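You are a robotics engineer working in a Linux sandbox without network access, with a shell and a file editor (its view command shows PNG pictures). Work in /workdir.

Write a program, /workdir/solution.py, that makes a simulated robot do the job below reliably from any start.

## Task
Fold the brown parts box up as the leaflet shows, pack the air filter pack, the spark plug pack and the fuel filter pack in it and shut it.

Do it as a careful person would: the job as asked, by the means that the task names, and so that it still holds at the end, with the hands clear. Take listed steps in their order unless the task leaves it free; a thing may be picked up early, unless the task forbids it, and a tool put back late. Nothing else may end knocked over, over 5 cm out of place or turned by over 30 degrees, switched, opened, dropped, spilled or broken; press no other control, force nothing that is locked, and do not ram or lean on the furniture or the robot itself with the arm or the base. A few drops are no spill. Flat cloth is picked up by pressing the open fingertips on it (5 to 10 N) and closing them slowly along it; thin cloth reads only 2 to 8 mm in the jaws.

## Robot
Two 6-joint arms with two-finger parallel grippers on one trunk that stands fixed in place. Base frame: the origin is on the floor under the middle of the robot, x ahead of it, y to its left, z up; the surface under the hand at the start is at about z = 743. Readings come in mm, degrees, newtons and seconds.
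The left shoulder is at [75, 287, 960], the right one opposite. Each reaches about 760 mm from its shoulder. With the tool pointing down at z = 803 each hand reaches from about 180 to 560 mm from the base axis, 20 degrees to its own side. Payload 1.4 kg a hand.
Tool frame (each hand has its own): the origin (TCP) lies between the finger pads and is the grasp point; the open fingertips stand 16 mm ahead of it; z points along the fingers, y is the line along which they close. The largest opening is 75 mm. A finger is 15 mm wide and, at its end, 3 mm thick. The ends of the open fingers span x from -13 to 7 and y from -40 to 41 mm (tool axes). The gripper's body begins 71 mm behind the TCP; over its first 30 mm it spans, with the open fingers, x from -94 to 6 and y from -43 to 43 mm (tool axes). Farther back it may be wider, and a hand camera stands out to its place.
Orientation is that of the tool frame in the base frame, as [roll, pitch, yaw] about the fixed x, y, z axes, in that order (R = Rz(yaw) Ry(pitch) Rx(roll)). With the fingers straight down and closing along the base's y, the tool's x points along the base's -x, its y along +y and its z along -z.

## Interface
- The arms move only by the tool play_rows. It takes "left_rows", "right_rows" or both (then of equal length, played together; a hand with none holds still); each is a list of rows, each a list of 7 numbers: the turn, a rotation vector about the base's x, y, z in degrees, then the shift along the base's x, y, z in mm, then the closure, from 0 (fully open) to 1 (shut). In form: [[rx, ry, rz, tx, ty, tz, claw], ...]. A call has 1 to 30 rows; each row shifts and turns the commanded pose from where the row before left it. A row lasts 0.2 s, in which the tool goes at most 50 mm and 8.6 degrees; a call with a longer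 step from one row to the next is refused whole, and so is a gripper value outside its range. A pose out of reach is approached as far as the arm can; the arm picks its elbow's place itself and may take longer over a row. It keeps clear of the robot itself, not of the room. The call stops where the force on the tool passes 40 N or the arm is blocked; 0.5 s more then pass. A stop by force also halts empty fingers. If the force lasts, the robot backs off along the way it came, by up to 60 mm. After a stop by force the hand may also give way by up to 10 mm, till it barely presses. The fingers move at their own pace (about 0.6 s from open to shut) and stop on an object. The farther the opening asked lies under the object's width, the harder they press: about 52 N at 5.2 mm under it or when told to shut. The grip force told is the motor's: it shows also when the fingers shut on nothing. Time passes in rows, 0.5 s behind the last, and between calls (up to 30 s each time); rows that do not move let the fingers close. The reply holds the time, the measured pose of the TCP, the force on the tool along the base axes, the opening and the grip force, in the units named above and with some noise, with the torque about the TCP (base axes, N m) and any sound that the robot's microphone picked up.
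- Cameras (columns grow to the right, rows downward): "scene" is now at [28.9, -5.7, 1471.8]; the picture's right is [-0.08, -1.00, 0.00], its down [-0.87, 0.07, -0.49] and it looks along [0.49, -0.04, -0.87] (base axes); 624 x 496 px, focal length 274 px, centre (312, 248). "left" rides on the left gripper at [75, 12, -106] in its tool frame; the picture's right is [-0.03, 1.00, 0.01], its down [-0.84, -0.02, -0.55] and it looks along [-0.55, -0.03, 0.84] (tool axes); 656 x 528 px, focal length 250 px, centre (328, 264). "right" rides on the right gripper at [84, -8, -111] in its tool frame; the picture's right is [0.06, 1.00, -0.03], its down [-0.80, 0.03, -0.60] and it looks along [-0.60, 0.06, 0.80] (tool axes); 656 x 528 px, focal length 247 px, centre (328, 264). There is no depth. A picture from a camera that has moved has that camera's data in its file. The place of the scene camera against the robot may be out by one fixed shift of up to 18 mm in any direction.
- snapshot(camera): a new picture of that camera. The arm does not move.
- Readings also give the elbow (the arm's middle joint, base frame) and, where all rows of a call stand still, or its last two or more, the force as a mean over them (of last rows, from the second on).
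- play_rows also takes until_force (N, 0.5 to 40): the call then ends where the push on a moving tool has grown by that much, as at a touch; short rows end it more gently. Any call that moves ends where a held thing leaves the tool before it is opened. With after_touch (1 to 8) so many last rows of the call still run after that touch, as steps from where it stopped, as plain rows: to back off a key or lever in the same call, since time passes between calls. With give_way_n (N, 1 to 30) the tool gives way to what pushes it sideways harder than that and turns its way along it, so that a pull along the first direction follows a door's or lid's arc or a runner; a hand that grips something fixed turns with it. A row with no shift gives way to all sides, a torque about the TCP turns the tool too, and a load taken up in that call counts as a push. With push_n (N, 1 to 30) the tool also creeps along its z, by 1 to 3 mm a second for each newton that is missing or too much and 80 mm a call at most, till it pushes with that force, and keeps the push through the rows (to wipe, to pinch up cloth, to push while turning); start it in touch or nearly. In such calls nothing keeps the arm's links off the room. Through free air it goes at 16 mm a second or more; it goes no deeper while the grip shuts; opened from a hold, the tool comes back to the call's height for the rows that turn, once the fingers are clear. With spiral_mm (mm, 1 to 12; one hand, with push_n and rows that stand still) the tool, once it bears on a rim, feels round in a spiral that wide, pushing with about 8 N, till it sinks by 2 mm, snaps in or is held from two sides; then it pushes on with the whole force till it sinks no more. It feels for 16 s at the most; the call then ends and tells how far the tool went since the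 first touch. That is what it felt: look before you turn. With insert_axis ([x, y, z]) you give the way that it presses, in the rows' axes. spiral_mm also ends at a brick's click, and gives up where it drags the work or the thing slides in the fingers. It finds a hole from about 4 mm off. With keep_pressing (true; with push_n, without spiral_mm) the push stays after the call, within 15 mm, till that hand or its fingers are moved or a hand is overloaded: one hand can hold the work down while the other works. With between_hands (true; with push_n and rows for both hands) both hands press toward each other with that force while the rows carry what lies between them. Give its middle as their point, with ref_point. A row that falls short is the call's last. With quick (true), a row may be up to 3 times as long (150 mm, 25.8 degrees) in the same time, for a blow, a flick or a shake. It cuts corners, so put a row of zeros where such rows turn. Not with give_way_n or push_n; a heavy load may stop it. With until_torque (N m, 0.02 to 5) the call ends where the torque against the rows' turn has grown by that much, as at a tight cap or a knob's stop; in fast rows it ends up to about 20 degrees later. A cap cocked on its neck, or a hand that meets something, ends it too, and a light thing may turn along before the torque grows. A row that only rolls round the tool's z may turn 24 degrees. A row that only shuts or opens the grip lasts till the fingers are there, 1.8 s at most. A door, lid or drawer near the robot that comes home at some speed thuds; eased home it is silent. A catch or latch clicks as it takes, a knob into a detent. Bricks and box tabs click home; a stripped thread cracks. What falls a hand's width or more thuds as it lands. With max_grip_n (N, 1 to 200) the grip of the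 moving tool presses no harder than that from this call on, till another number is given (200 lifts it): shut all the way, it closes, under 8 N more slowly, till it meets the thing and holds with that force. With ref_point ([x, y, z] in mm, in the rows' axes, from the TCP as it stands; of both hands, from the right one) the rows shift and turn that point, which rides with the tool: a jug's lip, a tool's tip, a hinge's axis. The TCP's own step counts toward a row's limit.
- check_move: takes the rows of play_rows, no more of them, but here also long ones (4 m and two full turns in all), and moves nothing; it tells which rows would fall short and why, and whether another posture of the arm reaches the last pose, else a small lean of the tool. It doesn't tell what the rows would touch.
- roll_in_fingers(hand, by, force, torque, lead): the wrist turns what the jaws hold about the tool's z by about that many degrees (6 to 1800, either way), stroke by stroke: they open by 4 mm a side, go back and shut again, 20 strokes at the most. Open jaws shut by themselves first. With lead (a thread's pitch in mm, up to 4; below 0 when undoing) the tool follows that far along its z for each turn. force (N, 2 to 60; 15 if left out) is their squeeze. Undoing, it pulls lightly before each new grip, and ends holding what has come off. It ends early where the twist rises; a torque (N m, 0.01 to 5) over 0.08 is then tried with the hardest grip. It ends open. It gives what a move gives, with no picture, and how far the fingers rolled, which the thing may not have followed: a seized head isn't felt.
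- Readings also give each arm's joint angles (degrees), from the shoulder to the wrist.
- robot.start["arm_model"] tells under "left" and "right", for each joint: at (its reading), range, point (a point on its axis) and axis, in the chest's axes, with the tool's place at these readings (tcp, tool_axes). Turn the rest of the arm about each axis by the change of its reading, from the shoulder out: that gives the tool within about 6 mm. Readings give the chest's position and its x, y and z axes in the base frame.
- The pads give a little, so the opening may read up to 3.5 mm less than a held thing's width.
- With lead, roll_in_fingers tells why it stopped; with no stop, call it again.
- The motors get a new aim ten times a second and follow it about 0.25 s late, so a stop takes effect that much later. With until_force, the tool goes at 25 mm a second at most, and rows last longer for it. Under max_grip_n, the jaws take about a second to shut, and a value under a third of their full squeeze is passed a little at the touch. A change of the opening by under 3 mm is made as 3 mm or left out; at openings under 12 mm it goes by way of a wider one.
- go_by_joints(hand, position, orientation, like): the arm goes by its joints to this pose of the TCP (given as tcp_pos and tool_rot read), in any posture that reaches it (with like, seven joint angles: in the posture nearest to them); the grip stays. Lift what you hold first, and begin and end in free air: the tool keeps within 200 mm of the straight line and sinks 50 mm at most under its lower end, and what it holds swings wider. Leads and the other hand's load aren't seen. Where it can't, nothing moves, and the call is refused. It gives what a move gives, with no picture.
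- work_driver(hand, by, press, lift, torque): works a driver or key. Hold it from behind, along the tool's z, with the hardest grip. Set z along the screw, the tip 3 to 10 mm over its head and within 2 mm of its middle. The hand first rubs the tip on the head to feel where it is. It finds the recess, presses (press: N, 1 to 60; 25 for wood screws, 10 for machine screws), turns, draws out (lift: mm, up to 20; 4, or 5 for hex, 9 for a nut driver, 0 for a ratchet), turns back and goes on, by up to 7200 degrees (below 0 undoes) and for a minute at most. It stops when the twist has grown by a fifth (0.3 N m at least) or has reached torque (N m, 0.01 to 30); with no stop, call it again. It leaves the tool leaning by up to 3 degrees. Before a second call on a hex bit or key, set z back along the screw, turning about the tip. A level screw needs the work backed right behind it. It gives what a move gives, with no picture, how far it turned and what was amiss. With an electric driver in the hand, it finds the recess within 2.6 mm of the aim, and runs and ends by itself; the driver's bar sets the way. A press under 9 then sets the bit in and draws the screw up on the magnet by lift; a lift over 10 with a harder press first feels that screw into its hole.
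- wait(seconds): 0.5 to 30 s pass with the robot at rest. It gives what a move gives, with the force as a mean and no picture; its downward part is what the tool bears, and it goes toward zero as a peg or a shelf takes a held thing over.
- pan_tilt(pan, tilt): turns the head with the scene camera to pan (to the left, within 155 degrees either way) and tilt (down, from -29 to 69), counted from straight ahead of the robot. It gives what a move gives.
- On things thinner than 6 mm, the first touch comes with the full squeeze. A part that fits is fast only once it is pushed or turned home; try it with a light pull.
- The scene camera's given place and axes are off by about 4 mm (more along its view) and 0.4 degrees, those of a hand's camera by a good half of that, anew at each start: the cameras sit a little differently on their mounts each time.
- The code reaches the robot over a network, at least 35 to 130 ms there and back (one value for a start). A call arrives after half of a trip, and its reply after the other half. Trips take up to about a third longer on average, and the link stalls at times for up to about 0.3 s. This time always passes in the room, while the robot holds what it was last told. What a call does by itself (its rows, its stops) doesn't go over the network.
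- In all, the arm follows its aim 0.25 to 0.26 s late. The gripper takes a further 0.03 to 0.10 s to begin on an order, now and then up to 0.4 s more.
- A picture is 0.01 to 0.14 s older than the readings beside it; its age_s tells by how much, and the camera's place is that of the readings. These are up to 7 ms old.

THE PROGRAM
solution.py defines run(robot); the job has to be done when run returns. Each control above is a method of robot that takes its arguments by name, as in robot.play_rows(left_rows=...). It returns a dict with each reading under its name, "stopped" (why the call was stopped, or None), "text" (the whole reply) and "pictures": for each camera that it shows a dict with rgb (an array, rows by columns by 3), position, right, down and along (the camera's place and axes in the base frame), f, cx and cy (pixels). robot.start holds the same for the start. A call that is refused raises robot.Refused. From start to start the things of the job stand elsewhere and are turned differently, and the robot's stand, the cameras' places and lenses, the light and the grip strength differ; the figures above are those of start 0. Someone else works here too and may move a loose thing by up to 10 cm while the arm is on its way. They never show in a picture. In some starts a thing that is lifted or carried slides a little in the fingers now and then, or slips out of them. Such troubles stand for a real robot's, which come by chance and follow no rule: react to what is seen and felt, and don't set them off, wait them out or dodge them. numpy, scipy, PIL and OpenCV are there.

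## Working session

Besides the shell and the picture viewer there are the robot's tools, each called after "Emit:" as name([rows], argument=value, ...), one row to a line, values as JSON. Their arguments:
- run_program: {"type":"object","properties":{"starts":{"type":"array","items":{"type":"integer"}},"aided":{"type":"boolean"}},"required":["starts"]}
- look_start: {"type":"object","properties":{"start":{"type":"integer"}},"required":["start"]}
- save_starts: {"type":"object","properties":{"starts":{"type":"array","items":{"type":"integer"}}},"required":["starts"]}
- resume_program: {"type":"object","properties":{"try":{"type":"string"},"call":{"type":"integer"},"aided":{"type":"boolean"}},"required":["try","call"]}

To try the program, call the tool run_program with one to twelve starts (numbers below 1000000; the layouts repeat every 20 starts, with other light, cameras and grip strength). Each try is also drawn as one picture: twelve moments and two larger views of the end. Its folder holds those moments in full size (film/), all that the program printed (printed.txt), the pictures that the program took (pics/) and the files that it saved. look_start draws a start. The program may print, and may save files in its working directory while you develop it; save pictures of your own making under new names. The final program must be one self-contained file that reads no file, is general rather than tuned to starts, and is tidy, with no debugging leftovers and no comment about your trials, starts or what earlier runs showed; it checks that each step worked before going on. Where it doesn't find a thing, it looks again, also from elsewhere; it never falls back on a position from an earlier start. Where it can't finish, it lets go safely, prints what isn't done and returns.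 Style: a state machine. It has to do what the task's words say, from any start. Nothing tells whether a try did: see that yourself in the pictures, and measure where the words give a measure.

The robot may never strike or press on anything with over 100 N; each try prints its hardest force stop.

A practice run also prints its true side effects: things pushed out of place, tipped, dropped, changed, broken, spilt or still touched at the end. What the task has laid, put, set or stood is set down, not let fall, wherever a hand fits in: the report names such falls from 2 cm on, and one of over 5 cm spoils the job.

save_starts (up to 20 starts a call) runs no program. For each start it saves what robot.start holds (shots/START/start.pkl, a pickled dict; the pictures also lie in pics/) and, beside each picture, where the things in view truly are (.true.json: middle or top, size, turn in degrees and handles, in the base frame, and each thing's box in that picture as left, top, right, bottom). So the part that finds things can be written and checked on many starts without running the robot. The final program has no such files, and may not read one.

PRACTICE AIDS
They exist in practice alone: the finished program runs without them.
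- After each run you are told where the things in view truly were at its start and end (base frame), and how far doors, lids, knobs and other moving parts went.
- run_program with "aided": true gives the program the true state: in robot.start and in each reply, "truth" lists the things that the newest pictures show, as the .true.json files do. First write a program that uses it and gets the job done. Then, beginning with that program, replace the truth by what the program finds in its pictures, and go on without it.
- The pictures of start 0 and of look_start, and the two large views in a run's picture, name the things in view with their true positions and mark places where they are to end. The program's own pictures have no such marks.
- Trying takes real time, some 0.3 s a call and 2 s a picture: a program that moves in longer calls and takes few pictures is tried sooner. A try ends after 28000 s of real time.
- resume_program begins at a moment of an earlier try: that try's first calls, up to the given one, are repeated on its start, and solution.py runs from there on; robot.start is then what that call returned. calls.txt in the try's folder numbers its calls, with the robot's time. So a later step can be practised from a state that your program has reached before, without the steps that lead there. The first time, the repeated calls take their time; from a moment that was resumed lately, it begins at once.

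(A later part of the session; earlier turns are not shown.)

View /workdir/tmp/a.png

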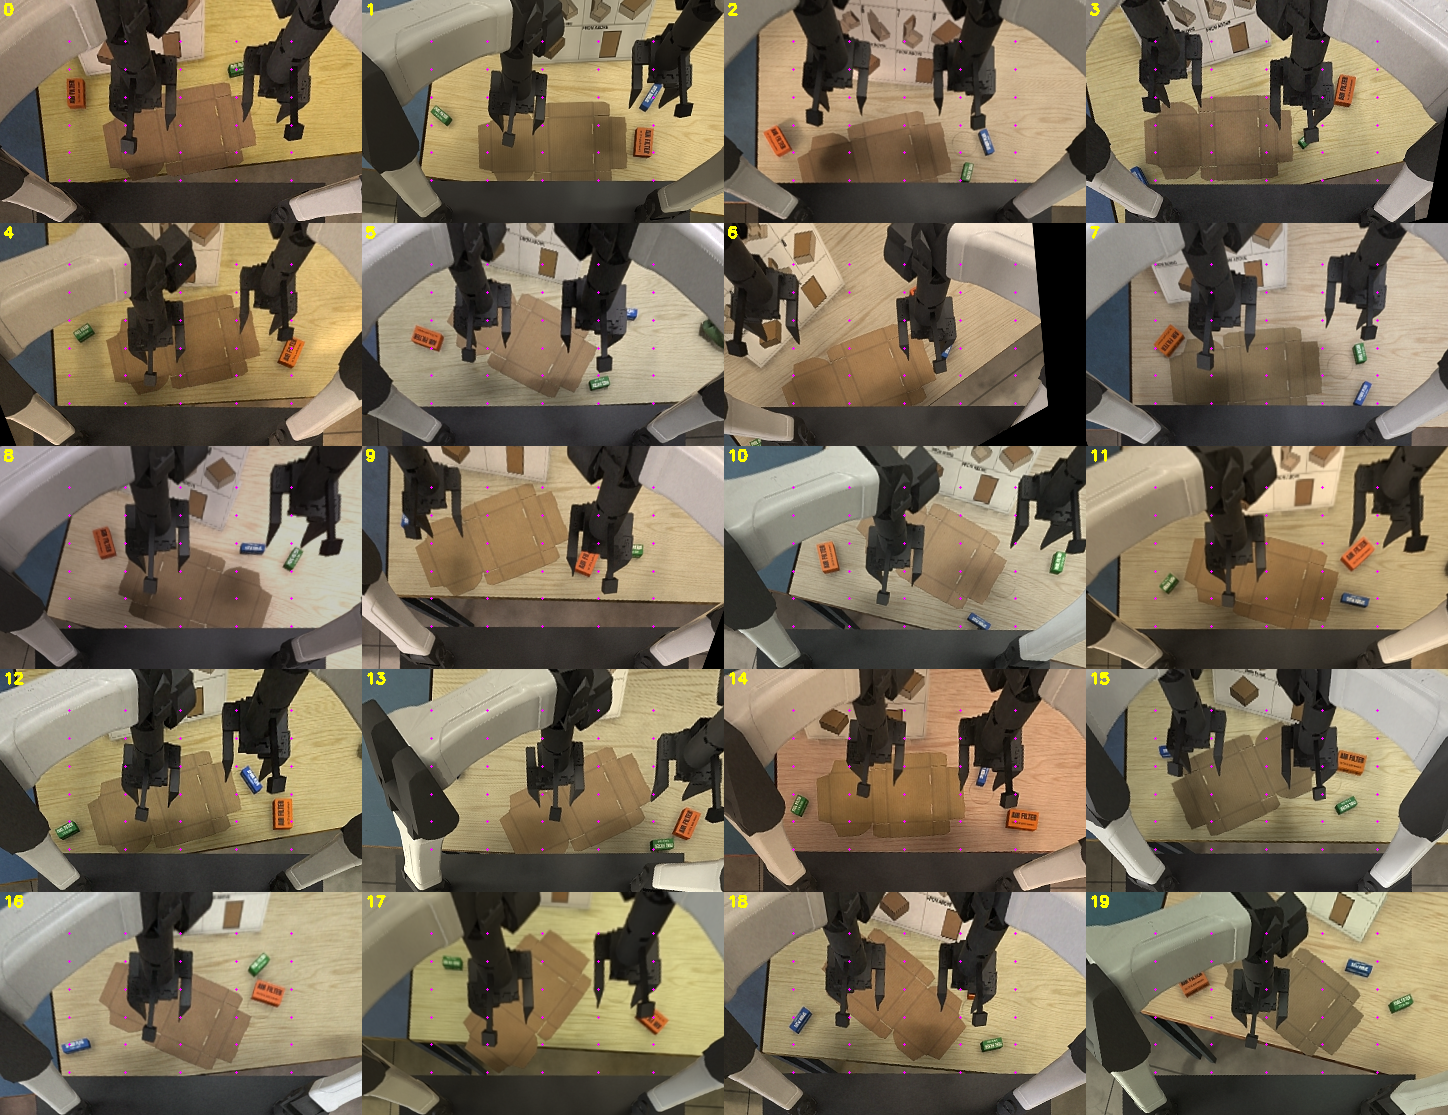

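```bash
cd /workdir && ls && wc -l src/*.py && cat src/kin.py src/model.py
```

```text
build.py
dry.py
k.pkl
p.sh
pics
runs
shots
solution.py
src
start0
tmp
  209 src/arm.py
   52 src/dev.py
   16 src/exp.py
   44 src/exp1.py
   10 src/exp2.py
  465 src/job.py
   69 src/job0.py
  465 src/job1.py
   98 src/kin.py
   53 src/model.py
  315 src/view.py
 1796 total
import re
import numpy as np
import cv2
from scipy.spatial.transform import Rotation as Rot

DOWN = np.diag([-1.0, 1.0, -1.0])
JOINTS = [0, 1, 3, 4, 5, 6]


def rot(vec_deg):
    return cv2.Rodrigues(np.radians(np.asarray(vec_deg, float)))[0]


def rotvec(R):
    return Rot.from_matrix(R).as_rotvec(degrees=True)


def rx(a):
    return rot([a, 0, 0])


def ry(a):
    return rot([0, a, 0])


def rz(a):
    return rot([0, 0, a])


def pose(p=(0, 0, 0), R=None):
    T = np.eye(4)
    T[:3, 3] = p
    if R is not None:
        T[:3, :3] = R
    return T


def inv(T):
    return pose(-T[:3, :3].T @ T[:3, 3], T[:3, :3].T)


def apply(T, P):
    return np.asarray(P, float) @ T[:3, :3].T + T[:3, 3]


def unit(v):
    v = np.asarray(v, float)
    return v / np.linalg.norm(v)


def turn_about(point, axis, deg):
    R = rot(np.asarray(axis, float) * deg)
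    return pose(point - R @ point, R)


class Chain:
    """Kinematics of one arm, in the base frame."""

    def __init__(self, model, chest):
        self.at = np.array(model["at"], float)[JOINTS]
        self.range = np.array(model["range"], float)[JOINTS]
        self.point = apply(chest, np.array(model["point"], float)[JOINTS])
        self.axis = np.array([unit(chest[:3, :3] @ np.array(model["axis"][j])) for j in JOINTS])
        u, _, vt = np.linalg.svd(np.array(model["tool_axes"], float).T)
        self.home = chest @ pose(model["tcp"], u @ vt)

    def frames(self, q):
        """Tool pose, and each joint's point and axis."""
        T = np.eye(4)
        points, axes = np.zeros((6, 3)), np.zeros((6, 3))
        for j in range(6):
            points[j], axes[j] = apply(T, self.point[j]), T[:3, :3] @ self.axis[j]
            T = T @ turn_about(self.point[j], self.axis[j], q[j] - self.at[j])
        return T @ self.home, points, axes

    def fk(self, q):
        return self.frames(q)[0]

    def jacobian(self, q):
        T, points, axes = self.frames(q)
        return T, np.vstack([np.cross(axes, T[:3, 3] - points).T * np.pi / 180, axes.T])

    def ik(self, goal, q, rounds=40):
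        """Joint angles nearest to q for the goal, and what is missed (mm)."""
        q = np.array(q, float)
        weight = np.array([1, 1, 1, 3, 3, 3.0])
        for _ in range(rounds):
            T, J = self.jacobian(q)
            e = np.r_[goal[:3, 3] - T[:3, 3], rotvec(goal[:3, :3] @ T[:3, :3].T)] * weight
            if np.linalg.norm(e) < 0.03:
                break
            J = J * weight[:, None]
            dq = np.linalg.solve(J.T @ J + 0.02 * np.eye(6), J.T @ e)
            q = q + dq * min(1.0, 25.0 / max(np.abs(dq).max(), 1e-9))
        return q, float(np.linalg.norm(e))

    def margin(self, q):
        return float(np.minimum(q - self.range[:, 0], self.range[:, 1] - q).min())


# ---- The box as a chain of flat panels (mm; x across, y toward the lid, z up, origin mid-floor) ----

THICK = 2.8


def _mirror(points, sx, sy):
    return [(x * sx, y * sy) for x, y in points]


def _both_sides(half):
    return half + _mirror(half, -1, 1)[::-1]


def _panels():
    """name: (parent, point on the crease, outward direction, outline in the flat blank)."""
    table = {"floor": (None, (0, 0), (0, 0), _both_sides([(96.5, -81.5), (96.5, 81.5)]))}
    table["front"] = ("floor", (0, -81.5), (0, -1), _both_sides([(97.8, -81.5), (97.8, -134.5)]))
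    table["rim"] = ("front", (0, -134.5), (0, -1), _both_sides([(93, -134.5), (93, -141.5)]))
    table["inner"] = ("rim", (0, -141.5), (0, -1), _both_sides([(93, -141.5), (91, -193.5)]))
    table["back"] = ("floor", (0, 81.5), (0, 1), _both_sides([(97.8, 81.5), (97.8, 135)]))
    table["lid"] = ("back", (0, 135), (0, 1), _both_sides([(92, 135), (92, 288.5)]))
    table["flap"] = ("lid", (0, 288.5), (0, 1), _both_sides([(88, 288.5), (77, 333.5)]))
    ear = [(99.5, 78.5), (99.5, 138), (137, 138), (147.5, 119), (147.5, 78.5)]
    wing = [(91.5, 282), (137.5, 264), (137.5, 190), (128, 170), (115, 152), (105, 143), (91.5, 139)]
    for s, tag in ((1, "+"), (-1, "-")):
        side = [(96.5, -78.5), (149.5, -78.5), (149.5, 78.5), (96.5, 78.5)]
        table["side" + tag] = ("floor", (96.5 * s, 0), (s, 0), _mirror(side, s, 1))
        table["fear" + tag] = ("side" + tag, (0, -78.5), (0, -1), _mirror(ear, s, -1))
        table["bear" + tag] = ("side" + tag, (0, 78.5), (0, 1), _mirror(ear, s, 1))
        table["wing" + tag] = ("lid", (91.5 * s, 0), (s, 0), _mirror(wing, s, 1))
    return table


PANELS = _panels()
NAMES = list(PANELS)


def panel_poses(angles):
    """Each panel's map from flat-blank to box coordinates, for these fold angles."""
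    out = {}
    for name, (parent, point, away, _) in PANELS.items():
        if parent is None:
            out[name] = np.eye(4)
        else:
            axis = np.array([away[1], -away[0], 0.0])
            out[name] = out[parent] @ turn_about(np.array([*point, 0.0]), axis, angles.get(name, 0.0))
    return out


def stacked_poses(angles):
    return np.array(list(panel_poses(angles).values()))
```

```bash
cd /workdir && cat src/arm.py
```

```text
# ---- Arms ----

HANDS = ("left", "right")
TIP = np.array([4.0, 0.0, 16.0])     # end of the shut fingers, tool frame
OPENING = 75.0


class Trouble(Exception):
    """A step cannot be carried out."""


def between(A, B, t):
    return pose(A[:3, 3] + (B[:3, 3] - A[:3, 3]) * t, rot(rotvec(B[:3, :3] @ A[:3, :3].T) * t) @ A[:3, :3])


def gap(A, B):
    return np.linalg.norm(B[:3, 3] - A[:3, 3]), np.linalg.norm(rotvec(B[:3, :3] @ A[:3, :3].T))


def tool_at(point, R, local=TIP):
    """Tool pose with orientation R that puts a point of the tool at the given place."""
    return pose(np.asarray(point, float) - R @ local, R)


class Way:
    """A way point: true tool pose, closure, and the force that the fingertips are to exert there."""

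    def __init__(self, T=None, claw=None, push=None, at=TIP, step=None, rows=1):
        self.T, self.claw, self.push, self.at, self.step, self.rows = T, claw, push, at, step, rows
        self.also = None                 # a second point and its force


class Arm:
    """One arm: its readings, its commanded pose and the calibration that links them to the truth."""

    def __init__(self, name, start):
        self.name = name
        self.side = 1 if name == "left" else -1
        chest = pose(start["chest position"], np.array(start["chest axes"]).T)
        self.chain = Chain(start["arm_model"][name], chest)
        self.base_offset = np.zeros(6)   # true joint angles less their readings, over all postures
        self.offset = np.zeros(6)        # and in the present one
        self.mount = np.zeros(6)         # the camera's shift and turn on its bracket
        self.claw = 0.0
        self.swing = 0.0                 # way the first joint last turned, for its play
        self.q_read = None
        self.read(start)
        self.sync()

    def read(self, reply):
        n = self.name
        q = np.array(reply[n + "_joint angles"], float)[JOINTS]
        if self.q_read is not None:
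            self.swing = float(np.clip(self.swing + (q[0] - self.q_read[0]) / PLAY, -1, 1))
        self.q_read = q
        R = Rot.from_euler("xyz", reply[n + "_tool_rot"], degrees=True).as_matrix()
        self.as_read = pose(reply[n + "_tcp_pos"], R)
        self.force = np.array(reply.get(n + "_mean force", reply[n + "_contact_force"]), float)
        self.width = float(reply[n + "_grip_width"])

    def sync(self):
        self.aim, self.q, self.push = self.as_read.copy(), self.q_read.copy(), np.zeros(6)

    def wind_up(self, q, push):
        """How far to command the soft joints past q so that the fingertips push with this force."""
        if not np.any(push):
            return np.zeros(6)
        T, points, axes = self.chain.frames(q)
        torque = (np.cross(axes, T[:3, 3] - points) @ push[:3] + axes @ push[3:]) / 1000
        return np.degrees(torque / STIFFNESS)

    def state(self):
        _, points, axes = self.chain.frames(self.q_read)
        return points, axes, self.as_read.copy(), self.swing

    def true_pose(self, state=None, offset=None):
        points, axes, T, swing = state or self.state()
        dq = (self.offset if offset is None else offset) - np.array([PLAY * swing, 0, 0, 0, 0, 0])
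        for j in range(5, -1, -1):
            T = turn_about(points[j], axes[j], dq[j]) @ T
        return T

    def goal(self):
        """Where the tool truly is if it has reached its command."""
        return self.chain.fk(self.q + self.offset)

    def solve(self, T, q=None):
        """Commanded joint angles for a true pose, or None if out of reach."""
        q, miss = self.chain.ik(T, (self.q if q is None else q) + self.offset)
        q = q - self.offset
        corners = apply(T, HAND_CORNERS)
        if ((corners[:, 0] < TRUNK[0]) & (corners[:, 2] < TRUNK[1])).any():
            return None
        return q if miss < 0.5 and self.chain.margin(q) > 0.5 and q[2] > 8 else None

    def solve_anew(self, T):
        """The same, from the usual elbow-up posture."""
        shoulder = self.chain.point[0]
        wrist = apply(T, [-44, 0, -190]) - shoulder
        heading = np.degrees(np.arctan2(wrist[1], wrist[0]))
        turn = heading * np.sign(self.chain.axis[0][2])
        for roll in (0, 80, -80):
            q = self.solve(T, np.array([turn, 45, 85, 50, 90, roll], float))
            if q is not None:
                return q
        return None


HAND_CORNERS = np.array([[0, 86, -80], [0, -86, -80], [110, 0, -106], [-110, 0, -80]], float)
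TRUNK = (152.0, 905.0)               # the robot's body reaches this far ahead, up to this height
PLAY = 0.14
STIFFNESS = np.array([80.0, 75.0, 80.0, 13.0, 10.0, 10.0])


class Rig:
    """The robot, moved in calibrated coordinates."""

    def __init__(self, robot):
        self.robot = robot
        self.arm = {h: Arm(h, robot.start) for h in HANDS}
        self.sounds = []
        self.stopped = None
        self.carrying = False            # a card that gives way between the jaws is not a lost load

    def take(self, reply):
        for arm in self.arm.values():
            arm.read(reply)
        self.stopped = reply["stopped"]
        self.sounds += [line for line in reply["text"].splitlines() if line.startswith(("sound", "heard"))]
        return reply

    def play(self, tracks, **options):
        """Plays lists of (joint angles, closure, push), one entry a row. False if the robot stopped short."""
        done, count = 0, max(map(len, tracks.values()))
        while done < count:
            rows, entry = {h: [] for h in tracks}, []
            while done < count:
                states = {h: track[min(done, len(track) - 1)] for h, track in tracks.items()}
                ends = {h: self.arm[h].chain.fk(q + self.arm[h].wind_up(q, push)) for h, (q, _, push) in states.items()}
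                shift, turn = np.max([gap(self.arm[h].aim, T) for h, T in ends.items()], 0)
                pieces = int(max(shift / 48, turn / 8.3)) + 1
                if len(entry) + pieces > 30:
                    break
                for h, T in ends.items():
                    arm = self.arm[h]
                    arm.q, arm.claw, arm.push = states[h]
                    step = np.r_[rotvec(T[:3, :3] @ arm.aim[:3, :3].T), T[:3, 3] - arm.aim[:3, 3]] / pieces
                    rows[h] += [[*step.tolist(), float(np.clip(arm.claw, 0, 1))]] * pieces
                    arm.aim = T
                done += 1
                entry += [done] * pieces
            reply = self.take(self.robot.play_rows(**{h + "_rows": r for h, r in rows.items()}, **options))
            if self.stopped or "out of reach" in reply["text"]:
                for h in tracks:
                    self.arm[h].sync()
                slipped = re.search(r"row (\d+).*held thing left", reply["text"])
                if self.carrying or not slipped:
                    return False
                done = entry[min(int(slipped.group(1)), len(entry)) - 1]
                done -= done == count and len(entry) > 1
        return True

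    def track(self, hand, points, step=30.0, turn=6.0):
        """Rows through way points, in straight pieces."""
        arm = self.arm[hand]
        T, q, c, F = arm.goal(), arm.q, arm.claw, arm.push
        out = []
        for w in points:
            goal = T if w.T is None else w.T
            c1 = c if w.claw is None else w.claw
            F1 = np.zeros(6) if w.push is None else np.r_[w.push, np.cross(goal[:3, :3] @ w.at, w.push)]
            if w.also:
                F1 = F1 + np.r_[w.also[1], np.cross(goal[:3, :3] @ w.also[0], w.also[1])]
            shift, angle = gap(T, goal)
            n = max(int(max(shift / (w.step or step), angle / turn, np.linalg.norm((F1 - F)[:3]) / 5) - 1e-6) + 1, w.rows)
            for k in range(1, n + 1):
                q = arm.solve(between(T, goal, k / n), q)
                if q is None:
                    raise Trouble(f"the {hand} hand cannot reach {np.round(goal[:3, 3])}")
                out.append((q, c + (c1 - c) * k / n, F + (F1 - F) * k / n))
            T, c, F = goal, c1, F1
        return out

    def move(self, hand, points, step=30.0, turn=6.0, **options):
        return self.play({hand: self.track(hand, points, step, turn)}, **options)

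    def joint_track(self, hand, q_goal, claw=None, q_from=None):
        arm = self.arm[hand]
        q0 = arm.q if q_from is None else q_from
        n = 1
        while True:
            qs = [q0 + (q_goal - q0) * k / n for k in range(n + 1)]
            Ts = [arm.chain.fk(q) for q in qs]
            worst = max(max(d / 40, a / 7.5) for d, a in map(gap, Ts, Ts[1:]))
            if worst <= 1:
                return [(q, arm.claw if claw is None else claw, np.zeros(6)) for q in qs[1:]]
            n = max(n + 1, int(n * worst))

    def grip(self, hand, claw, **options):
        return self.play({hand: [(self.arm[hand].q, claw, self.arm[hand].push)] * 2}, **options)

    def rest(self, seconds=0.5):
        self.take(self.robot.wait(seconds=seconds))

    def look(self, camera):
        picture = self.robot.snapshot(camera=camera)["pictures"][camera]
        return View(picture, self.arm.get(camera))
```

```bash
cd /workdir && cat src/view.py
```

```text
# ---- Pictures ----

class View:
    """A picture with its camera; a hand camera's place follows the arm's calibration."""

    def __init__(self, picture, arm=None):
        self.rgb = np.asarray(picture["rgb"])
        self.log = np.log(self.rgb.astype(np.float32) + 6)
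        self.f = float(picture["f"])
        self.centre = np.array([picture["cx"], picture["cy"]], float) - 0.5
        u, _, vt = np.linalg.svd(np.array([picture["right"], picture["down"], picture["along"]], float).T)
        self.given = pose(picture["position"], u @ vt)
        self.arm = arm
        self.name = arm.name if arm else "scene"
        self.fix = np.zeros(6)           # the scene camera's error
        self.gripper = np.zeros(self.rgb.shape[:2], np.uint8)
        if arm:
            self.state = arm.state()
            self.width = arm.width
            self.bracket = inv(arm.as_read) @ self.given
            for part in gripper_parts(self.width):
                fill(self.gripper, self, apply(self.from_tool(arm.mount), part))
            self.gripper = cv2.dilate(self.gripper, np.ones((9, 9), np.uint8))

    def from_tool(self, mount):
        return inv(self.bracket @ small_pose(mount))

    def camera(self, offset=None, mount=None):
        if self.arm is None:
            return self.given @ small_pose(self.fix if mount is None else mount)
        return self.arm.true_pose(self.state, offset) @ inv(self.from_tool(self.arm.mount if mount is None else mount))

    def pixels(self, Q):
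        return Q[..., :2] / np.maximum(Q[..., 2:], 1.0) * self.f + self.centre

    def project(self, P):
        return self.pixels(apply(inv(self.camera()), P))

    def on_plane(self, uv, z):
        C = self.camera()
        uv = np.asarray(uv, float)
        d = np.concatenate([(uv - self.centre) / self.f, np.ones(uv.shape[:-1] + (1,))], -1) @ C[:3, :3].T
        return C[:3, 3] + d * (z - C[2, 3]) / d[..., 2:]


def small_pose(m):
    return pose(m[:3], rot(m[3:]))


def sample(image, uv, outside=np.nan):
    """Bilinear samples of a float image at pixel places of any shape."""
    flat = np.clip(uv.reshape(-1, 2), -9, 9999).astype(np.float32)
    pad = (-len(flat)) % 512
    grid = np.vstack([flat, np.zeros((pad, 2), np.float32)]).reshape(-1, 512, 2)
    out = cv2.remap(image, grid, None, cv2.INTER_LINEAR, borderMode=cv2.BORDER_CONSTANT, borderValue=(outside,) * 4)
    return out.reshape((-1,) + image.shape[2:])[:len(flat)].reshape(uv.shape[:-1] + image.shape[2:])


def in_polygon(polygon, P):
    """Which of the points P[..., 2] lie in the polygon."""
    inside = np.zeros(P.shape[:-1], bool)
    for (x0, y0), (x1, y1) in zip(polygon, polygon[1:] + polygon[:1]):
        if y0 != y1:
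            inside ^= ((y0 > P[..., 1]) != (y1 > P[..., 1])) & (P[..., 0] < x0 + (x1 - x0) * (P[..., 1] - y0) / (y1 - y0))
    return inside


def edge_samples(step=5.0):
    """Points along all panels' edges in the flat blank, with outward normals and panel numbers."""
    points, normals, owners = [], [], []
    for k, (_, _, _, polygon) in enumerate(PANELS.values()):
        corners = np.array(polygon, float)
        sense = np.sign(cv2.contourArea(corners.astype(np.float32), True))
        for a, b in zip(corners, np.roll(corners, -1, 0)):
            length = np.linalg.norm(b - a)
            d = (b - a) / length
            for t in np.arange(4, length - 3, step):
                points.append([*(a + d * t), 0])
                normals.append([d[1] * sense, -d[0] * sense, 0])
                owners.append(k)
    return np.array(points), np.array(normals), np.array(owners)


EDGE, EDGE_NORMAL, EDGE_OWNER = edge_samples()
_free = ~np.any([in_polygon(p[3], (EDGE + EDGE_NORMAL * 6)[:, :2]) for p in PANELS.values()], 0)
OUTLINE, OUTWARD = EDGE[_free], EDGE_NORMAL[_free]
BENCH_OVER_CARD = np.array([0.15, 0.4, 0.45], np.float32)     # the bench is lighter than the card, most so in blue


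def flat_pose(b):
    return pose(b[:3], rz(b[3]))


def find_blank(view, z):
    """Searches a picture for the flat blank: [x, y, z, yaw] and the share of its outline that shows."""
    cell = 3.0
    xs, ys = np.arange(-100, 1000, cell), np.arange(-750, 750, cell)
    grid = np.stack([*np.meshgrid(xs, ys, indexing="ij"), np.full((len(xs), len(ys)), z)], -1)
    top = sample(cv2.GaussianBlur(view.log, (0, 0), 0.7), view.project(grid))
    light = cv2.GaussianBlur(top @ BENCH_OVER_CARD, (0, 0), 1.0)
    gx, gy = np.gradient(light)
    warm = cv2.erode((top[..., 0] - top[..., 2] > 0.12).astype(np.uint8), np.ones((5, 5), np.uint8))
    size = np.maximum(np.hypot(gx, gy), 0.03)
    gx, gy = np.nan_to_num(gx / size * warm), np.nan_to_num(gy / size * warm)
    best = (0, None)
    P, N = OUTLINE[::2], OUTWARD[::2]
    i0, i1, j0, j1 = 100, 250, 130, 370
    for yaw in np.arange(-180, 180, 2.0):
        shifts = np.round(P @ rz(yaw).T / cell).astype(int)
        score = np.zeros((i1 - i0, j1 - j0), np.float32)
        for (di, dj, _), n in zip(shifts, N @ rz(yaw).T):
            a = max(0, -(i0 + di))
            window = (slice(i0 + di + a, i1 + di), slice(j0 + dj, j1 + dj))
            part = np.maximum(gx[window] * n[0] + gy[window] * n[1], 0) ** 2
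            score[a:a + len(part)] += part
        i, j = np.unravel_index(score.argmax(), score.shape)
        if score[i, j] > best[0]:
            best = (score[i, j], np.array([xs[i0 + i], ys[j0 + j], z, yaw]))
    return best[1], best[0] / len(P)


def place(poses, owner, P):
    """Flat-blank points carried by their panels."""
    return np.einsum("nij,nj->ni", poses[owner, :3, :3], P) + poses[owner, :3, 3]


def fill(mask, view, corners):
    """Paints a convex body, given by its corners in camera coordinates."""
    near, far = corners[corners[:, 2] < 15], corners[corners[:, 2] >= 15]
    if len(far):
        cuts = [a + (b - a) * (15 - a[2]) / (b[2] - a[2]) for a in near for b in far]
        uv = view.pixels(np.vstack([far, *cuts]))
        cv2.fillConvexPoly(mask, cv2.convexHull(np.round(np.clip(uv, -3e4, 3e4) * 4).astype(np.int32)), 1, shift=2)


def card_mask(view, poses):
    """Where the panels, posed in camera coordinates, cover the picture."""
    mask = np.zeros(view.rgb.shape[:2], np.uint8)
    for T, (_, _, _, polygon) in zip(poses, PANELS.values()):
        fill(mask, view, apply(T, [(x, y, z) for x, y in polygon for z in (-THICK / 2, THICK / 2)]))
    return mask


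def silhouette(view, poses):
    """The edge points that stand against the background: panel numbers, blank points, pixels and normals."""
    Q = place(poses, EDGE_OWNER, EDGE)
    uv = view.pixels(Q)
    along = view.pixels(place(poses, EDGE_OWNER, EDGE + np.cross(EDGE_NORMAL, [0, 0, 1]))) - uv
    stretch = np.linalg.norm(along, axis=1)
    n = along[:, ::-1] * [1, -1] / np.maximum(stretch, 1e-9)[:, None]
    n *= np.sign(((view.pixels(place(poses, EDGE_OWNER, EDGE + EDGE_NORMAL)) - uv) * n).sum(1, keepdims=True))
    P = EDGE.copy()
    P[:, 2] = THICK / 2 * np.sign(((view.pixels(place(poses, EDGE_OWNER, EDGE + [0, 0, 1])) - uv) * n).sum(1))
    uv = view.pixels(place(poses, EDGE_OWNER, P))
    covered = (card_mask(view, poses) | view.gripper).astype(np.float32)
    ok = (Q[:, 2] > 40) & (stretch > 0.1) & (sample(view.gripper.astype(np.float32), uv, 1.0) == 0)
    for d in (2.5, 6.0):
        ok &= sample(covered, uv + n * d, 1.0) < 0.3
    return EDGE_OWNER[ok], P[ok], uv[ok], n[ok]


def match_edges(view, poses, reach):
    """Finds the card's silhouette near its expected place; gives the matches and the number looked for."""
    owner, P, uv, n = silhouette(view, poses)
    if len(P) == 0:
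        return (owner, P, uv, n), 0
    along = n[:, ::-1] * [1, -1]
    s = np.arange(-reach - 2, reach + 2.01, 0.5)
    line = uv[:, None] + n[:, None] * s[None, :, None]
    image = cv2.GaussianBlur(view.log, (0, 0), 0.6 if reach < 8 else 1.2)
    colour = sum(sample(image, line + k * along[:, None]) for k in (-1.5, 0, 1.5)) / 3
    light = colour @ BENCH_OVER_CARD
    warm = colour[..., 0] - colour[..., 2]
    step = np.nan_to_num(light[:, 4:] - light[:, :-4]) * (warm[:, :-4] > 0.25)
    i = np.clip(np.argmax(step * (1 - 0.3 * np.abs(s[2:-2]) / reach), 1), 1, step.shape[1] - 2)
    k = np.arange(len(i))
    a, b, c = step[k, i - 1], step[k, i], step[k, i + 1]
    shift = s[2:-2][i] + 0.5 * np.clip(0.5 * (a - c) / np.minimum(a - 2 * b + c, -1e-6), -1, 1)
    ok = (b > 0.07) & (a > 0) & (c > 0)
    return (owner[ok], P[ok], (uv + n * shift[:, None])[ok], n[ok]), len(P)


def misses(view, poses, matches):
    owner, P, uv, n = matches
    return ((view.pixels(place(poses, owner, P)) - uv) * n).sum(1)


FINGER = np.array([[7, 0, 17], [7, 4, 17], [-2, 0, 17], [-2, 4, 17], [8, 0, -72], [8, 26, -72], [-60, 0, -72], [-60, 26, -72]], float)


def gripper_parts(width):
    """Corner points of the convex pieces of a hand, in its tool frame."""
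    body = np.array([[x, y, z] for x in (-94, 8) for y in (-50, 50) for z in (-68, -101)], float)
    wrist = np.array([[x, y, z] for x in (-76, -12) for y in (-32, 32) for z in (-101, -215)], float)
    return [(FINGER + [0, width / 2, 0]) * [1, s, 1] for s in (-1, 1)] + [body, wrist]


def find_fingertips(view):
    """Tool points and pixels of those fingertips that stand out against their background."""
    T = view.from_tool(view.arm.mount)
    red = view.rgb[..., 0].astype(np.float32)
    out = []
    for s in (-1, 1) if view.width > 20 else (0,):
        point = np.array([5.1, s * (view.width / 2 + 1.8), 16.0])
        u, v = view.pixels(apply(T, point)).astype(int)
        window = red[v - 16:v + 22, u - 16:u + 17]
        light, dark = np.median(window[:5]), np.percentile(window[-6:], 12)
        if light < 1.6 * dark or window[:5].min() < 0.7 * light:
            continue
        fine = cv2.resize(window, None, fx=4, fy=4, interpolation=cv2.INTER_CUBIC) < (light + dark) / 2
        labels = cv2.connectedComponents(fine.astype(np.uint8))[1]
        rows, cols = np.nonzero(labels == np.bincount(labels[-8:][labels[-8:] > 0]).argmax())
        top = rows.min()
        if top > 20:
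            out.append((point, np.array([(cols[rows < top + 8].mean() + 0.5) / 4 + u - 16.5, top / 4 + v - 16.5])))
    return out


def gauss_newton(residuals, x, prior, sigma, scale, rounds=4):
    """Robust fit with a Gaussian prior; gives the parameters and the residuals."""
    x = x.copy()
    for k in range(rounds):
        e = residuals(x)
        if k % 2 == 0:
            J = np.array([(residuals(x + d) - e) / 0.02 for d in np.eye(len(x)) * 0.02]).T
        w = 1 / (1 + (e / scale) ** 2) / 1.8 ** 2
        H = J.T @ (J * w[:, None]) + np.diag(1 / sigma ** 2)
        x -= np.linalg.solve(H, J.T @ (w * e) + (x - prior) / sigma ** 2)
    return x, residuals(x)


OFFSET_SIGMA = np.array([0.7, 0.7, 0.9, 2.5, 2.5, 2.5])       # joint offsets of a start
WANDER_SIGMA = np.array([0.1, 0.1, 0.1, 0.25, 0.25, 0.25])    # and their change with posture
MOUNT_SIGMA = np.array([1.8, 1.8, 2.5, 0.25, 0.25, 0.25])
SCENE_SIGMA = np.array([8, 8, 9, 0.4, 0.4, 0.4])
FLAT = stacked_poses({})


def wrist_turn(view, B):
    """Wrist offsets that bring an uncalibrated hand camera near enough for matching the flat blank."""
    light = cv2.GaussianBlur(view.log @ BENCH_OVER_CARD, (0, 0), 2.5)
    gv, gu = np.gradient(light)
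    warm = cv2.erode((view.log[..., 0] - view.log[..., 2] > 0.1).astype(np.uint8), np.ones((9, 9), np.uint8))
    slope = (np.dstack([gu, gv]) * (warm / np.maximum(np.hypot(gu, gv), 0.015))[..., None]).astype(np.float32)
    P, N = apply(B, OUTLINE[::2]), OUTWARD[::2] @ B[:3, :3].T

    def score(offset):
        T = inv(view.camera(offset))
        uv = view.pixels(apply(T, P))
        n = view.pixels(apply(T, P + N)) - uv
        n /= np.maximum(np.linalg.norm(n, axis=1, keepdims=True), 1e-9)
        return (np.maximum((sample(slope, uv, 0.0) * n).sum(1), 0) ** 3).sum()

    steps = np.arange(-7, 7.1, 1.0)
    turns = np.stack(np.meshgrid(steps, steps, steps[::2]), -1).reshape(-1, 3)
    return max((view.arm.offset + np.r_[0, 0, 0, turn] for turn in turns), key=score)


def lock_on(view, T, reaches):
    """Matches the flat blank to one picture, with its pose T before the camera left free."""
    x = np.zeros(6)
    sigma = np.array([15, 15, 15, 4, 4, 4.0])
    for reach in reaches:
        view.matches, sought = match_edges(view, small_pose(x) @ T @ FLAT, reach)
        x, e = gauss_newton(lambda x: misses(view, small_pose(x) @ T @ FLAT, view.matches), x, 0, sigma, max(0.6, reach / 5))
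    return (np.abs(e) < 1.2).sum() / max(sought, 40)


class Survey:
    """Fits the flat blank's place and all cameras' errors to pictures taken of it."""

    def __init__(self, arms, place, scene):
        self.arms, self.place, self.scene = arms, np.array(place, float), scene
        self.shots = []

    def add(self, view):
        """Takes the picture in if the blank's outline is found in it."""
        view.fix = self.scene
        B = flat_pose(self.place)
        first = view.arm and not any(v.name == view.name for v in self.shots)
        share = lock_on(view, inv(view.camera(wrist_turn(view, B) if first else None)) @ B, (20, 14, 8, 4, 3) if view.arm else (5, 3, 3))
        if share > 0.5:
            view.tips = find_fingertips(view) if view.arm else []
            view.wander = np.zeros(6)
            self.shots.append(view)
            self.fit()
        return share

    def fit(self):
        arms = list(self.arms.values())
        x = np.r_[np.ravel([[a.base_offset, a.mount] for a in arms]), self.scene, self.place, np.ravel([v.wander for v in self.shots])]
        prior = np.zeros(len(x))
        prior[30:34] = self.place
        sigma = np.r_[np.tile(np.r_[OFFSET_SIGMA, MOUNT_SIGMA], 2), SCENE_SIGMA, 30, 30, 15, 8, np.tile(WANDER_SIGMA, len(self.shots))]
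        memo = {}

        def errors(x, i, view):
            k = 12 * HANDS.index(view.name) if view.arm else 18
            offset, mount = x[k:k + 6] + x[34 + 6 * i:40 + 6 * i], x[k + 6:k + 12]
            key = (i, np.r_[offset, mount, x[30:34]].tobytes())
            if key not in memo:
                tips = [view.pixels(apply(view.from_tool(mount), p)) - at for p, at in view.tips] * 12
                memo[key] = np.concatenate([misses(view, inv(view.camera(offset, mount)) @ flat_pose(x[30:34]) @ FLAT, view.matches), *tips])
            return memo[key]

        for scale in (6.0, 2.0, 0.6):
            x, _ = gauss_newton(lambda x: np.concatenate([errors(x, i, v) for i, v in enumerate(self.shots)]), x, prior, sigma, scale, 2)
        for k, a in enumerate(arms):
            a.base_offset, a.mount = x[12 * k:12 * k + 6], x[12 * k + 6:12 * k + 12]
            a.offset = a.base_offset.copy()
        self.scene, self.place = x[24:30], x[30:34]
        for i, view in enumerate(self.shots):
            view.wander = x[34 + 6 * i:40 + 6 * i]
```

```bash
cd /workdir && sed -n 1,250p src/job.py
```

```text
# ---- The job ----

BENCH_Z = 742.0
UP = np.array([0.0, 0.0, 1.0])
SAFE = 120.0         # fingertip height over the card at which the hands travel


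def hand_frame(yaw=0.0, lean=(0.0, 0.0)):
    """Tool orientation: turned by yaw about the vertical, then its fingers swung toward +x and +y by lean."""
    return rot([lean[1], -lean[0], 0]) @ rz(yaw) @ DOWN


def open_finger(R, toward, opening=OPENING):
    """Tip of the open finger that lies toward this direction."""
    return np.array([3.0, np.sign(R[:, 1] @ toward) * opening / 2, 16.0])


def set_of(angle):
    """The angle to which a crease springs back from a fold."""
    return max(0.0, 0.54 * (angle - 9))


def panel_length(name):
    """How far a panel reaches from its crease."""
    _, point, away, outline = PANELS[name]
    return float(((np.array(outline) - point) @ away).max())


class Crease:
    """Polar coordinates about a panel's crease, in the box frame."""

    def __init__(self, name, angles, along=0.0):
        parent, point, away, _ = PANELS[name]
        T = panel_poses(angles)[parent]
        self.origin = apply(T, [*(np.array(point) + along * np.abs(away[::-1])), 0])
        self.out, self.up = T[:3, :3] @ [*away, 0], T[:3, 2]

    def radial(self, angle):
        return self.out * np.cos(np.radians(angle)) + self.up * np.sin(np.radians(angle))

    def tangent(self, angle):
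        return self.radial(angle + 90)

    def point(self, angle, radius, off=THICK / 2):
        """A point on the panel's outer face."""
        return self.origin + radius * self.radial(angle) - off * self.tangent(angle)

    def polar(self, p, off=THICK / 2):
        a, b = (p - self.origin) @ self.out, (p - self.origin) @ self.up
        radius = np.hypot(a, b)
        return (np.degrees(np.arctan2(b, a) + off / radius) + 90) % 360 - 90, radius


class Stance:
    """How a hand stands to a panel that it pushes with the finger lying toward the given direction."""

    def __init__(self, R, toward, radius, width=OPENING, press=0.0):
        self.R, self.radius, self.width, self.press = R, radius, width, press
        self.finger = open_finger(R, toward, width)


class Workplace:
    """The two hands at the box. The box frame has x away from the robot and y toward the lid."""

    def __init__(self, robot):
        self.rig = Rig(robot)
        self.arm = self.rig.arm
        self.survey = None
        self.box = None
        self.angles = dict.fromkeys(NAMES[1:], 0.0)
        self.flip = np.eye(3)            # mirrors the tool where the box frame is a mirrored one
        self.fore, self.aft = "right", "left"

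    def set_box(self, place):
        mirrored = np.cos(np.radians(place[3])) < 0
        self.box = flat_pose(place) @ np.diag([-1.0 if mirrored else 1.0, 1, 1, 1])
        self.flip = np.diag([1.0, -1.0 if mirrored else 1.0, 1.0])
        self.fore, self.aft = ("left", "right") if mirrored else ("right", "left")

    def other(self, hand):
        return self.aft if hand == self.fore else self.fore

    def end(self, hand):
        """The way along the box's y that this hand's shoulder lies."""
        return -1 if hand == self.fore else 1

    def across(self, hand, lean_x=0.0, lean_in=0.0):
        """Orientation with the jaws across the box and the camera toward the hand's shoulder."""
        return hand_frame(-90 * self.end(hand), (lean_x, -lean_in * self.end(hand)))

    def way(self, p, R, local=TIP, push=None, claw=None, **more):
        """A way point given in the box frame."""
        A, local = self.box[:3, :3], self.flip @ local
        return Way(tool_at(apply(self.box, p), A @ R @ self.flip, local), claw, None if push is None else A @ push, local, **more)

    def tip(self, hand, local=TIP):
        return apply(inv(self.box) @ self.arm[hand].true_pose(), self.flip @ local)

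    def leaning(self, hand, T):
        """The pose, leaned toward the shoulder as far as it takes to reach it."""
        arm, tip = self.arm[hand], apply(T, TIP)
        axis = unit(np.cross(UP, arm.chain.point[0] - tip))
        for angle in range(0, 41, 5):
            if arm.solve_anew(turn_about(tip, axis, angle) @ T) is not None:
                return turn_about(tip, axis, angle + 3 * (angle > 0)) @ T
        return T

    def rise(self, hand, height=SAFE):
        T = self.arm[hand].goal()
        lack = self.box[2, 3] + height - apply(T, TIP)[2]
        if lack > 1:
            self.rig.move(hand, [Way(T), Way(self.leaning(hand, pose(UP * lack) @ T))])

    def fly(self, hand, T, claw=None):
        q = self.arm[hand].solve_anew(T)
        if q is None:
            raise Trouble(f"the {hand} hand cannot reach {np.round(T[:3, 3])}")
        self.rig.play({hand: self.rig.joint_track(hand, q, claw)})

    def hover(self, hand, p, R, local=TIP, claw=None, height=40.0, safe=SAFE):
        """Takes the hand up, over and down to stand above a point."""
        self.rise(hand, safe)
        self.fly(hand, self.leaning(hand, self.way([p[0], p[1], max(safe, p[2] + height)], R, local).T), claw)
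        self.rig.move(hand, [self.way(p + UP * height, R, local), Way(rows=1)])

    def park(self, *hands, claw=None):
        for hand in hands if self.box is not None else ():
            self.rise(hand)
        self.rig.play({h: self.rig.joint_track(h, self.arm[h].solve_anew(pose([270, 420 * self.arm[h].side, 960], DOWN)), claw)
                       for h in hands})

    def locate(self, hand, slid=3.0, loose=None):
        """Fits the box's place, this hand's errors and some fold angles to a new picture; gives the share that fits."""
        arm, view, loose = self.arm[hand], self.rig.look(hand), loose or {}
        if view is None:
            return 1.0

        def model(x):
            angles = {**self.angles, **{n: self.angles[n] + d for n, d in zip(loose, x[9:])}}
            return self.box @ pose([x[0], x[1], 0], rz(x[2])), arm.base_offset + x[3:9], angles

        def poses(x):
            box, offset, angles = model(x)
            return inv(view.camera(offset)) @ box @ stacked_poses(angles)

        sigma = np.r_[slid, slid, slid / 2.5, 2 * WANDER_SIGMA, list(loose.values())]
        x = np.zeros(len(sigma))
        for reach in (24, 16, 10, 5, 3)[0 if slid > 6 else 2:]:
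            matches, sought = match_edges(view, poses(x), reach)
            x, e = gauss_newton(lambda x: misses(view, poses(x), matches), x, 0, sigma, max(0.6, reach / 5))
        share = (np.abs(e) < 1.2).sum() / max(sought, 40)
        print("   locate", hand, round(share, 2), sought, x[:3], apply(view.arm.true_pose(view.state, model(x)[1]), TIP) - apply(view.arm.true_pose(view.state, arm.base_offset), TIP), x[9:])
        if share > 0.45:
            self.box, arm.offset, self.angles = model(x)
        return share

    def find(self):
        self.park(*HANDS, claw=0.0)
        self.rig.robot.pan_tilt(pan=0, tilt=62)
        view = self.rig.look("scene")
        b, share = find_blank(view, BENCH_Z)
        self.survey = Survey(self.arm, b, np.zeros(6))
        print("blank", b, share, self.survey.add(view))
        self.set_box(self.survey.place)

    def calibrate(self):
        for hand in (self.aft, self.fore):
            e = self.end(hand)
            for yaw, lean, p in ((-45, (15, 10), (0, 100 if e > 0 else 10, 150)), (-90, (0, 10), (100, 80 * e, 70)), (0, (10, 0), (-30, 140 if e > 0 else -110, 80)),
                                 (-90, (0, 25), (-100, 30 * e, 60))):
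                self.fly(hand, self.way(p, hand_frame(yaw * e, (lean[0], -lean[1] * e))).T, 0.0)
                self.rig.rest()
                view = self.rig.look(hand)
                if view is not None:
                    print(hand, round(self.survey.add(view), 2), end=" ")
                    self.set_box(self.survey.place)
            self.park(hand)
        print(*[np.r_[a.offset, a.mount].round(2) for a in self.arm.values()], self.survey.place, sep="\n")

    def hold(self, hand, xy, R, force=25.0, look=False):
        """Presses the shut fingers on a flat panel."""
        p = np.array([*xy, THICK / 2])
        self.hover(hand, p, R, claw=1.0, height=45.0)
        if look:
            self.locate(hand)
        self.rig.move(hand, [self.way(p + UP * 6, R), self.way(p - UP * 2, R, rows=2), self.way(p, R, push=-UP * force)])

    def steer(self, hand, steps, lag=np.zeros(3)):
        """Takes a fingertip through (point, orientation, fingertip, closure) steps, making up for how far it yields."""
        for p, R, local, claw in steps:
            self.rig.move(hand, [self.way(p + lag, R, local, claw=claw, step=10, rows=2)])
            lag = np.clip(lag + 0.8 * (p - self.tip(hand, local)), -15, 15)
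        return lag

    def let_go(self, hand):
        """Eases a press off and lifts the hand a little."""
        T = self.arm[hand].goal()
        self.rig.move(hand, [Way(T), Way(pose(UP * 30) @ T, step=6)])

    def slide(self, goal, grips, force=6.0):
        """Drags the card under pressing fingertips, given as hand: (point, orientation), to a new box pose."""
        for hand, (xy, R) in grips.items():
            self.hold(hand, xy, R, force)
        start = self.box
        lag = {hand: np.zeros(3) for hand in grips}
        spots = {hand: self.tip(hand) * [1, 1, 0] + UP * THICK / 2 for hand in grips}
        count = int(max(np.linalg.norm(apply(goal, p) - apply(start, p)) for p in spots.values()) / 12) + 2
        for shares in (np.linspace(0, 1, count)[1:], (1, 1), (1, 1)):
            tracks = {}
            for hand, (_, R) in grips.items():
                ways = []
                for t in shares:
                    self.box = start @ between(np.eye(4), inv(start) @ goal, t)
                    ways.append(self.way(spots[hand] + lag[hand], R, push=-UP * force))
                tracks[hand] = self.rig.track(hand, ways)
            self.rig.play(tracks)
            for hand in grips:
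                lag[hand] += (spots[hand] - self.tip(hand)) * [1, 1, 0]
        print("   slide lag", *lag.values(), *[spots[h] - self.tip(h) for h in grips])
        for hand, (_, R) in grips.items():
            p = self.tip(hand) * [1, 1, 0] + UP * THICK / 2
            self.rig.move(hand, [self.way(p, R, push=-UP * force, rows=2), self.way(p, R), self.way(p + UP * 50, R)])


class Folder(Workplace):
    """The folding steps."""

    def pry(self, name, hand, along, tilts=(21, 33), press=24.0, squeeze=12.0):
        """Gives a flat panel its first set: one finger pins its parent while the other lifts its edge."""
        crease, arm = Crease(name, self.angles, along), self.arm[hand]
        length = panel_length(name)
        yaw = -90 * self.end(hand) if abs(crease.out[0]) > 0.5 else 0

        def R(a):
            return hand_frame(yaw, crease.out[:2] * a)

        def pin(a, width, down, lift, **more):
            finger = open_finger(R(0), -crease.out, width)
            way = self.way(spot, R(a), finger, -UP * down, **more)
            way.also = (self.flip @ open_finger(R(0), crease.out, width), self.box[:3, :3] @ crease.tangent(a) * lift)
            return way

        spot = crease.origin + crease.out * (length + 6 - OPENING) + UP * THICK / 2
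        self.hover(hand, spot, R(-2.5), open_finger(R(0), -crease.out), claw=0.0)
        self.locate(hand)
        self.rig.move(hand, [self.way(spot + UP * 9, R(-2.5), open_finger(R(0), -crease.out)), pin(-2.5, OPENING, 0, 0, rows=3)])
        for tilt in tilts:
            self.rig.move(hand, [pin(-2.5, OPENING, press - 6, -10, rows=3)])
```

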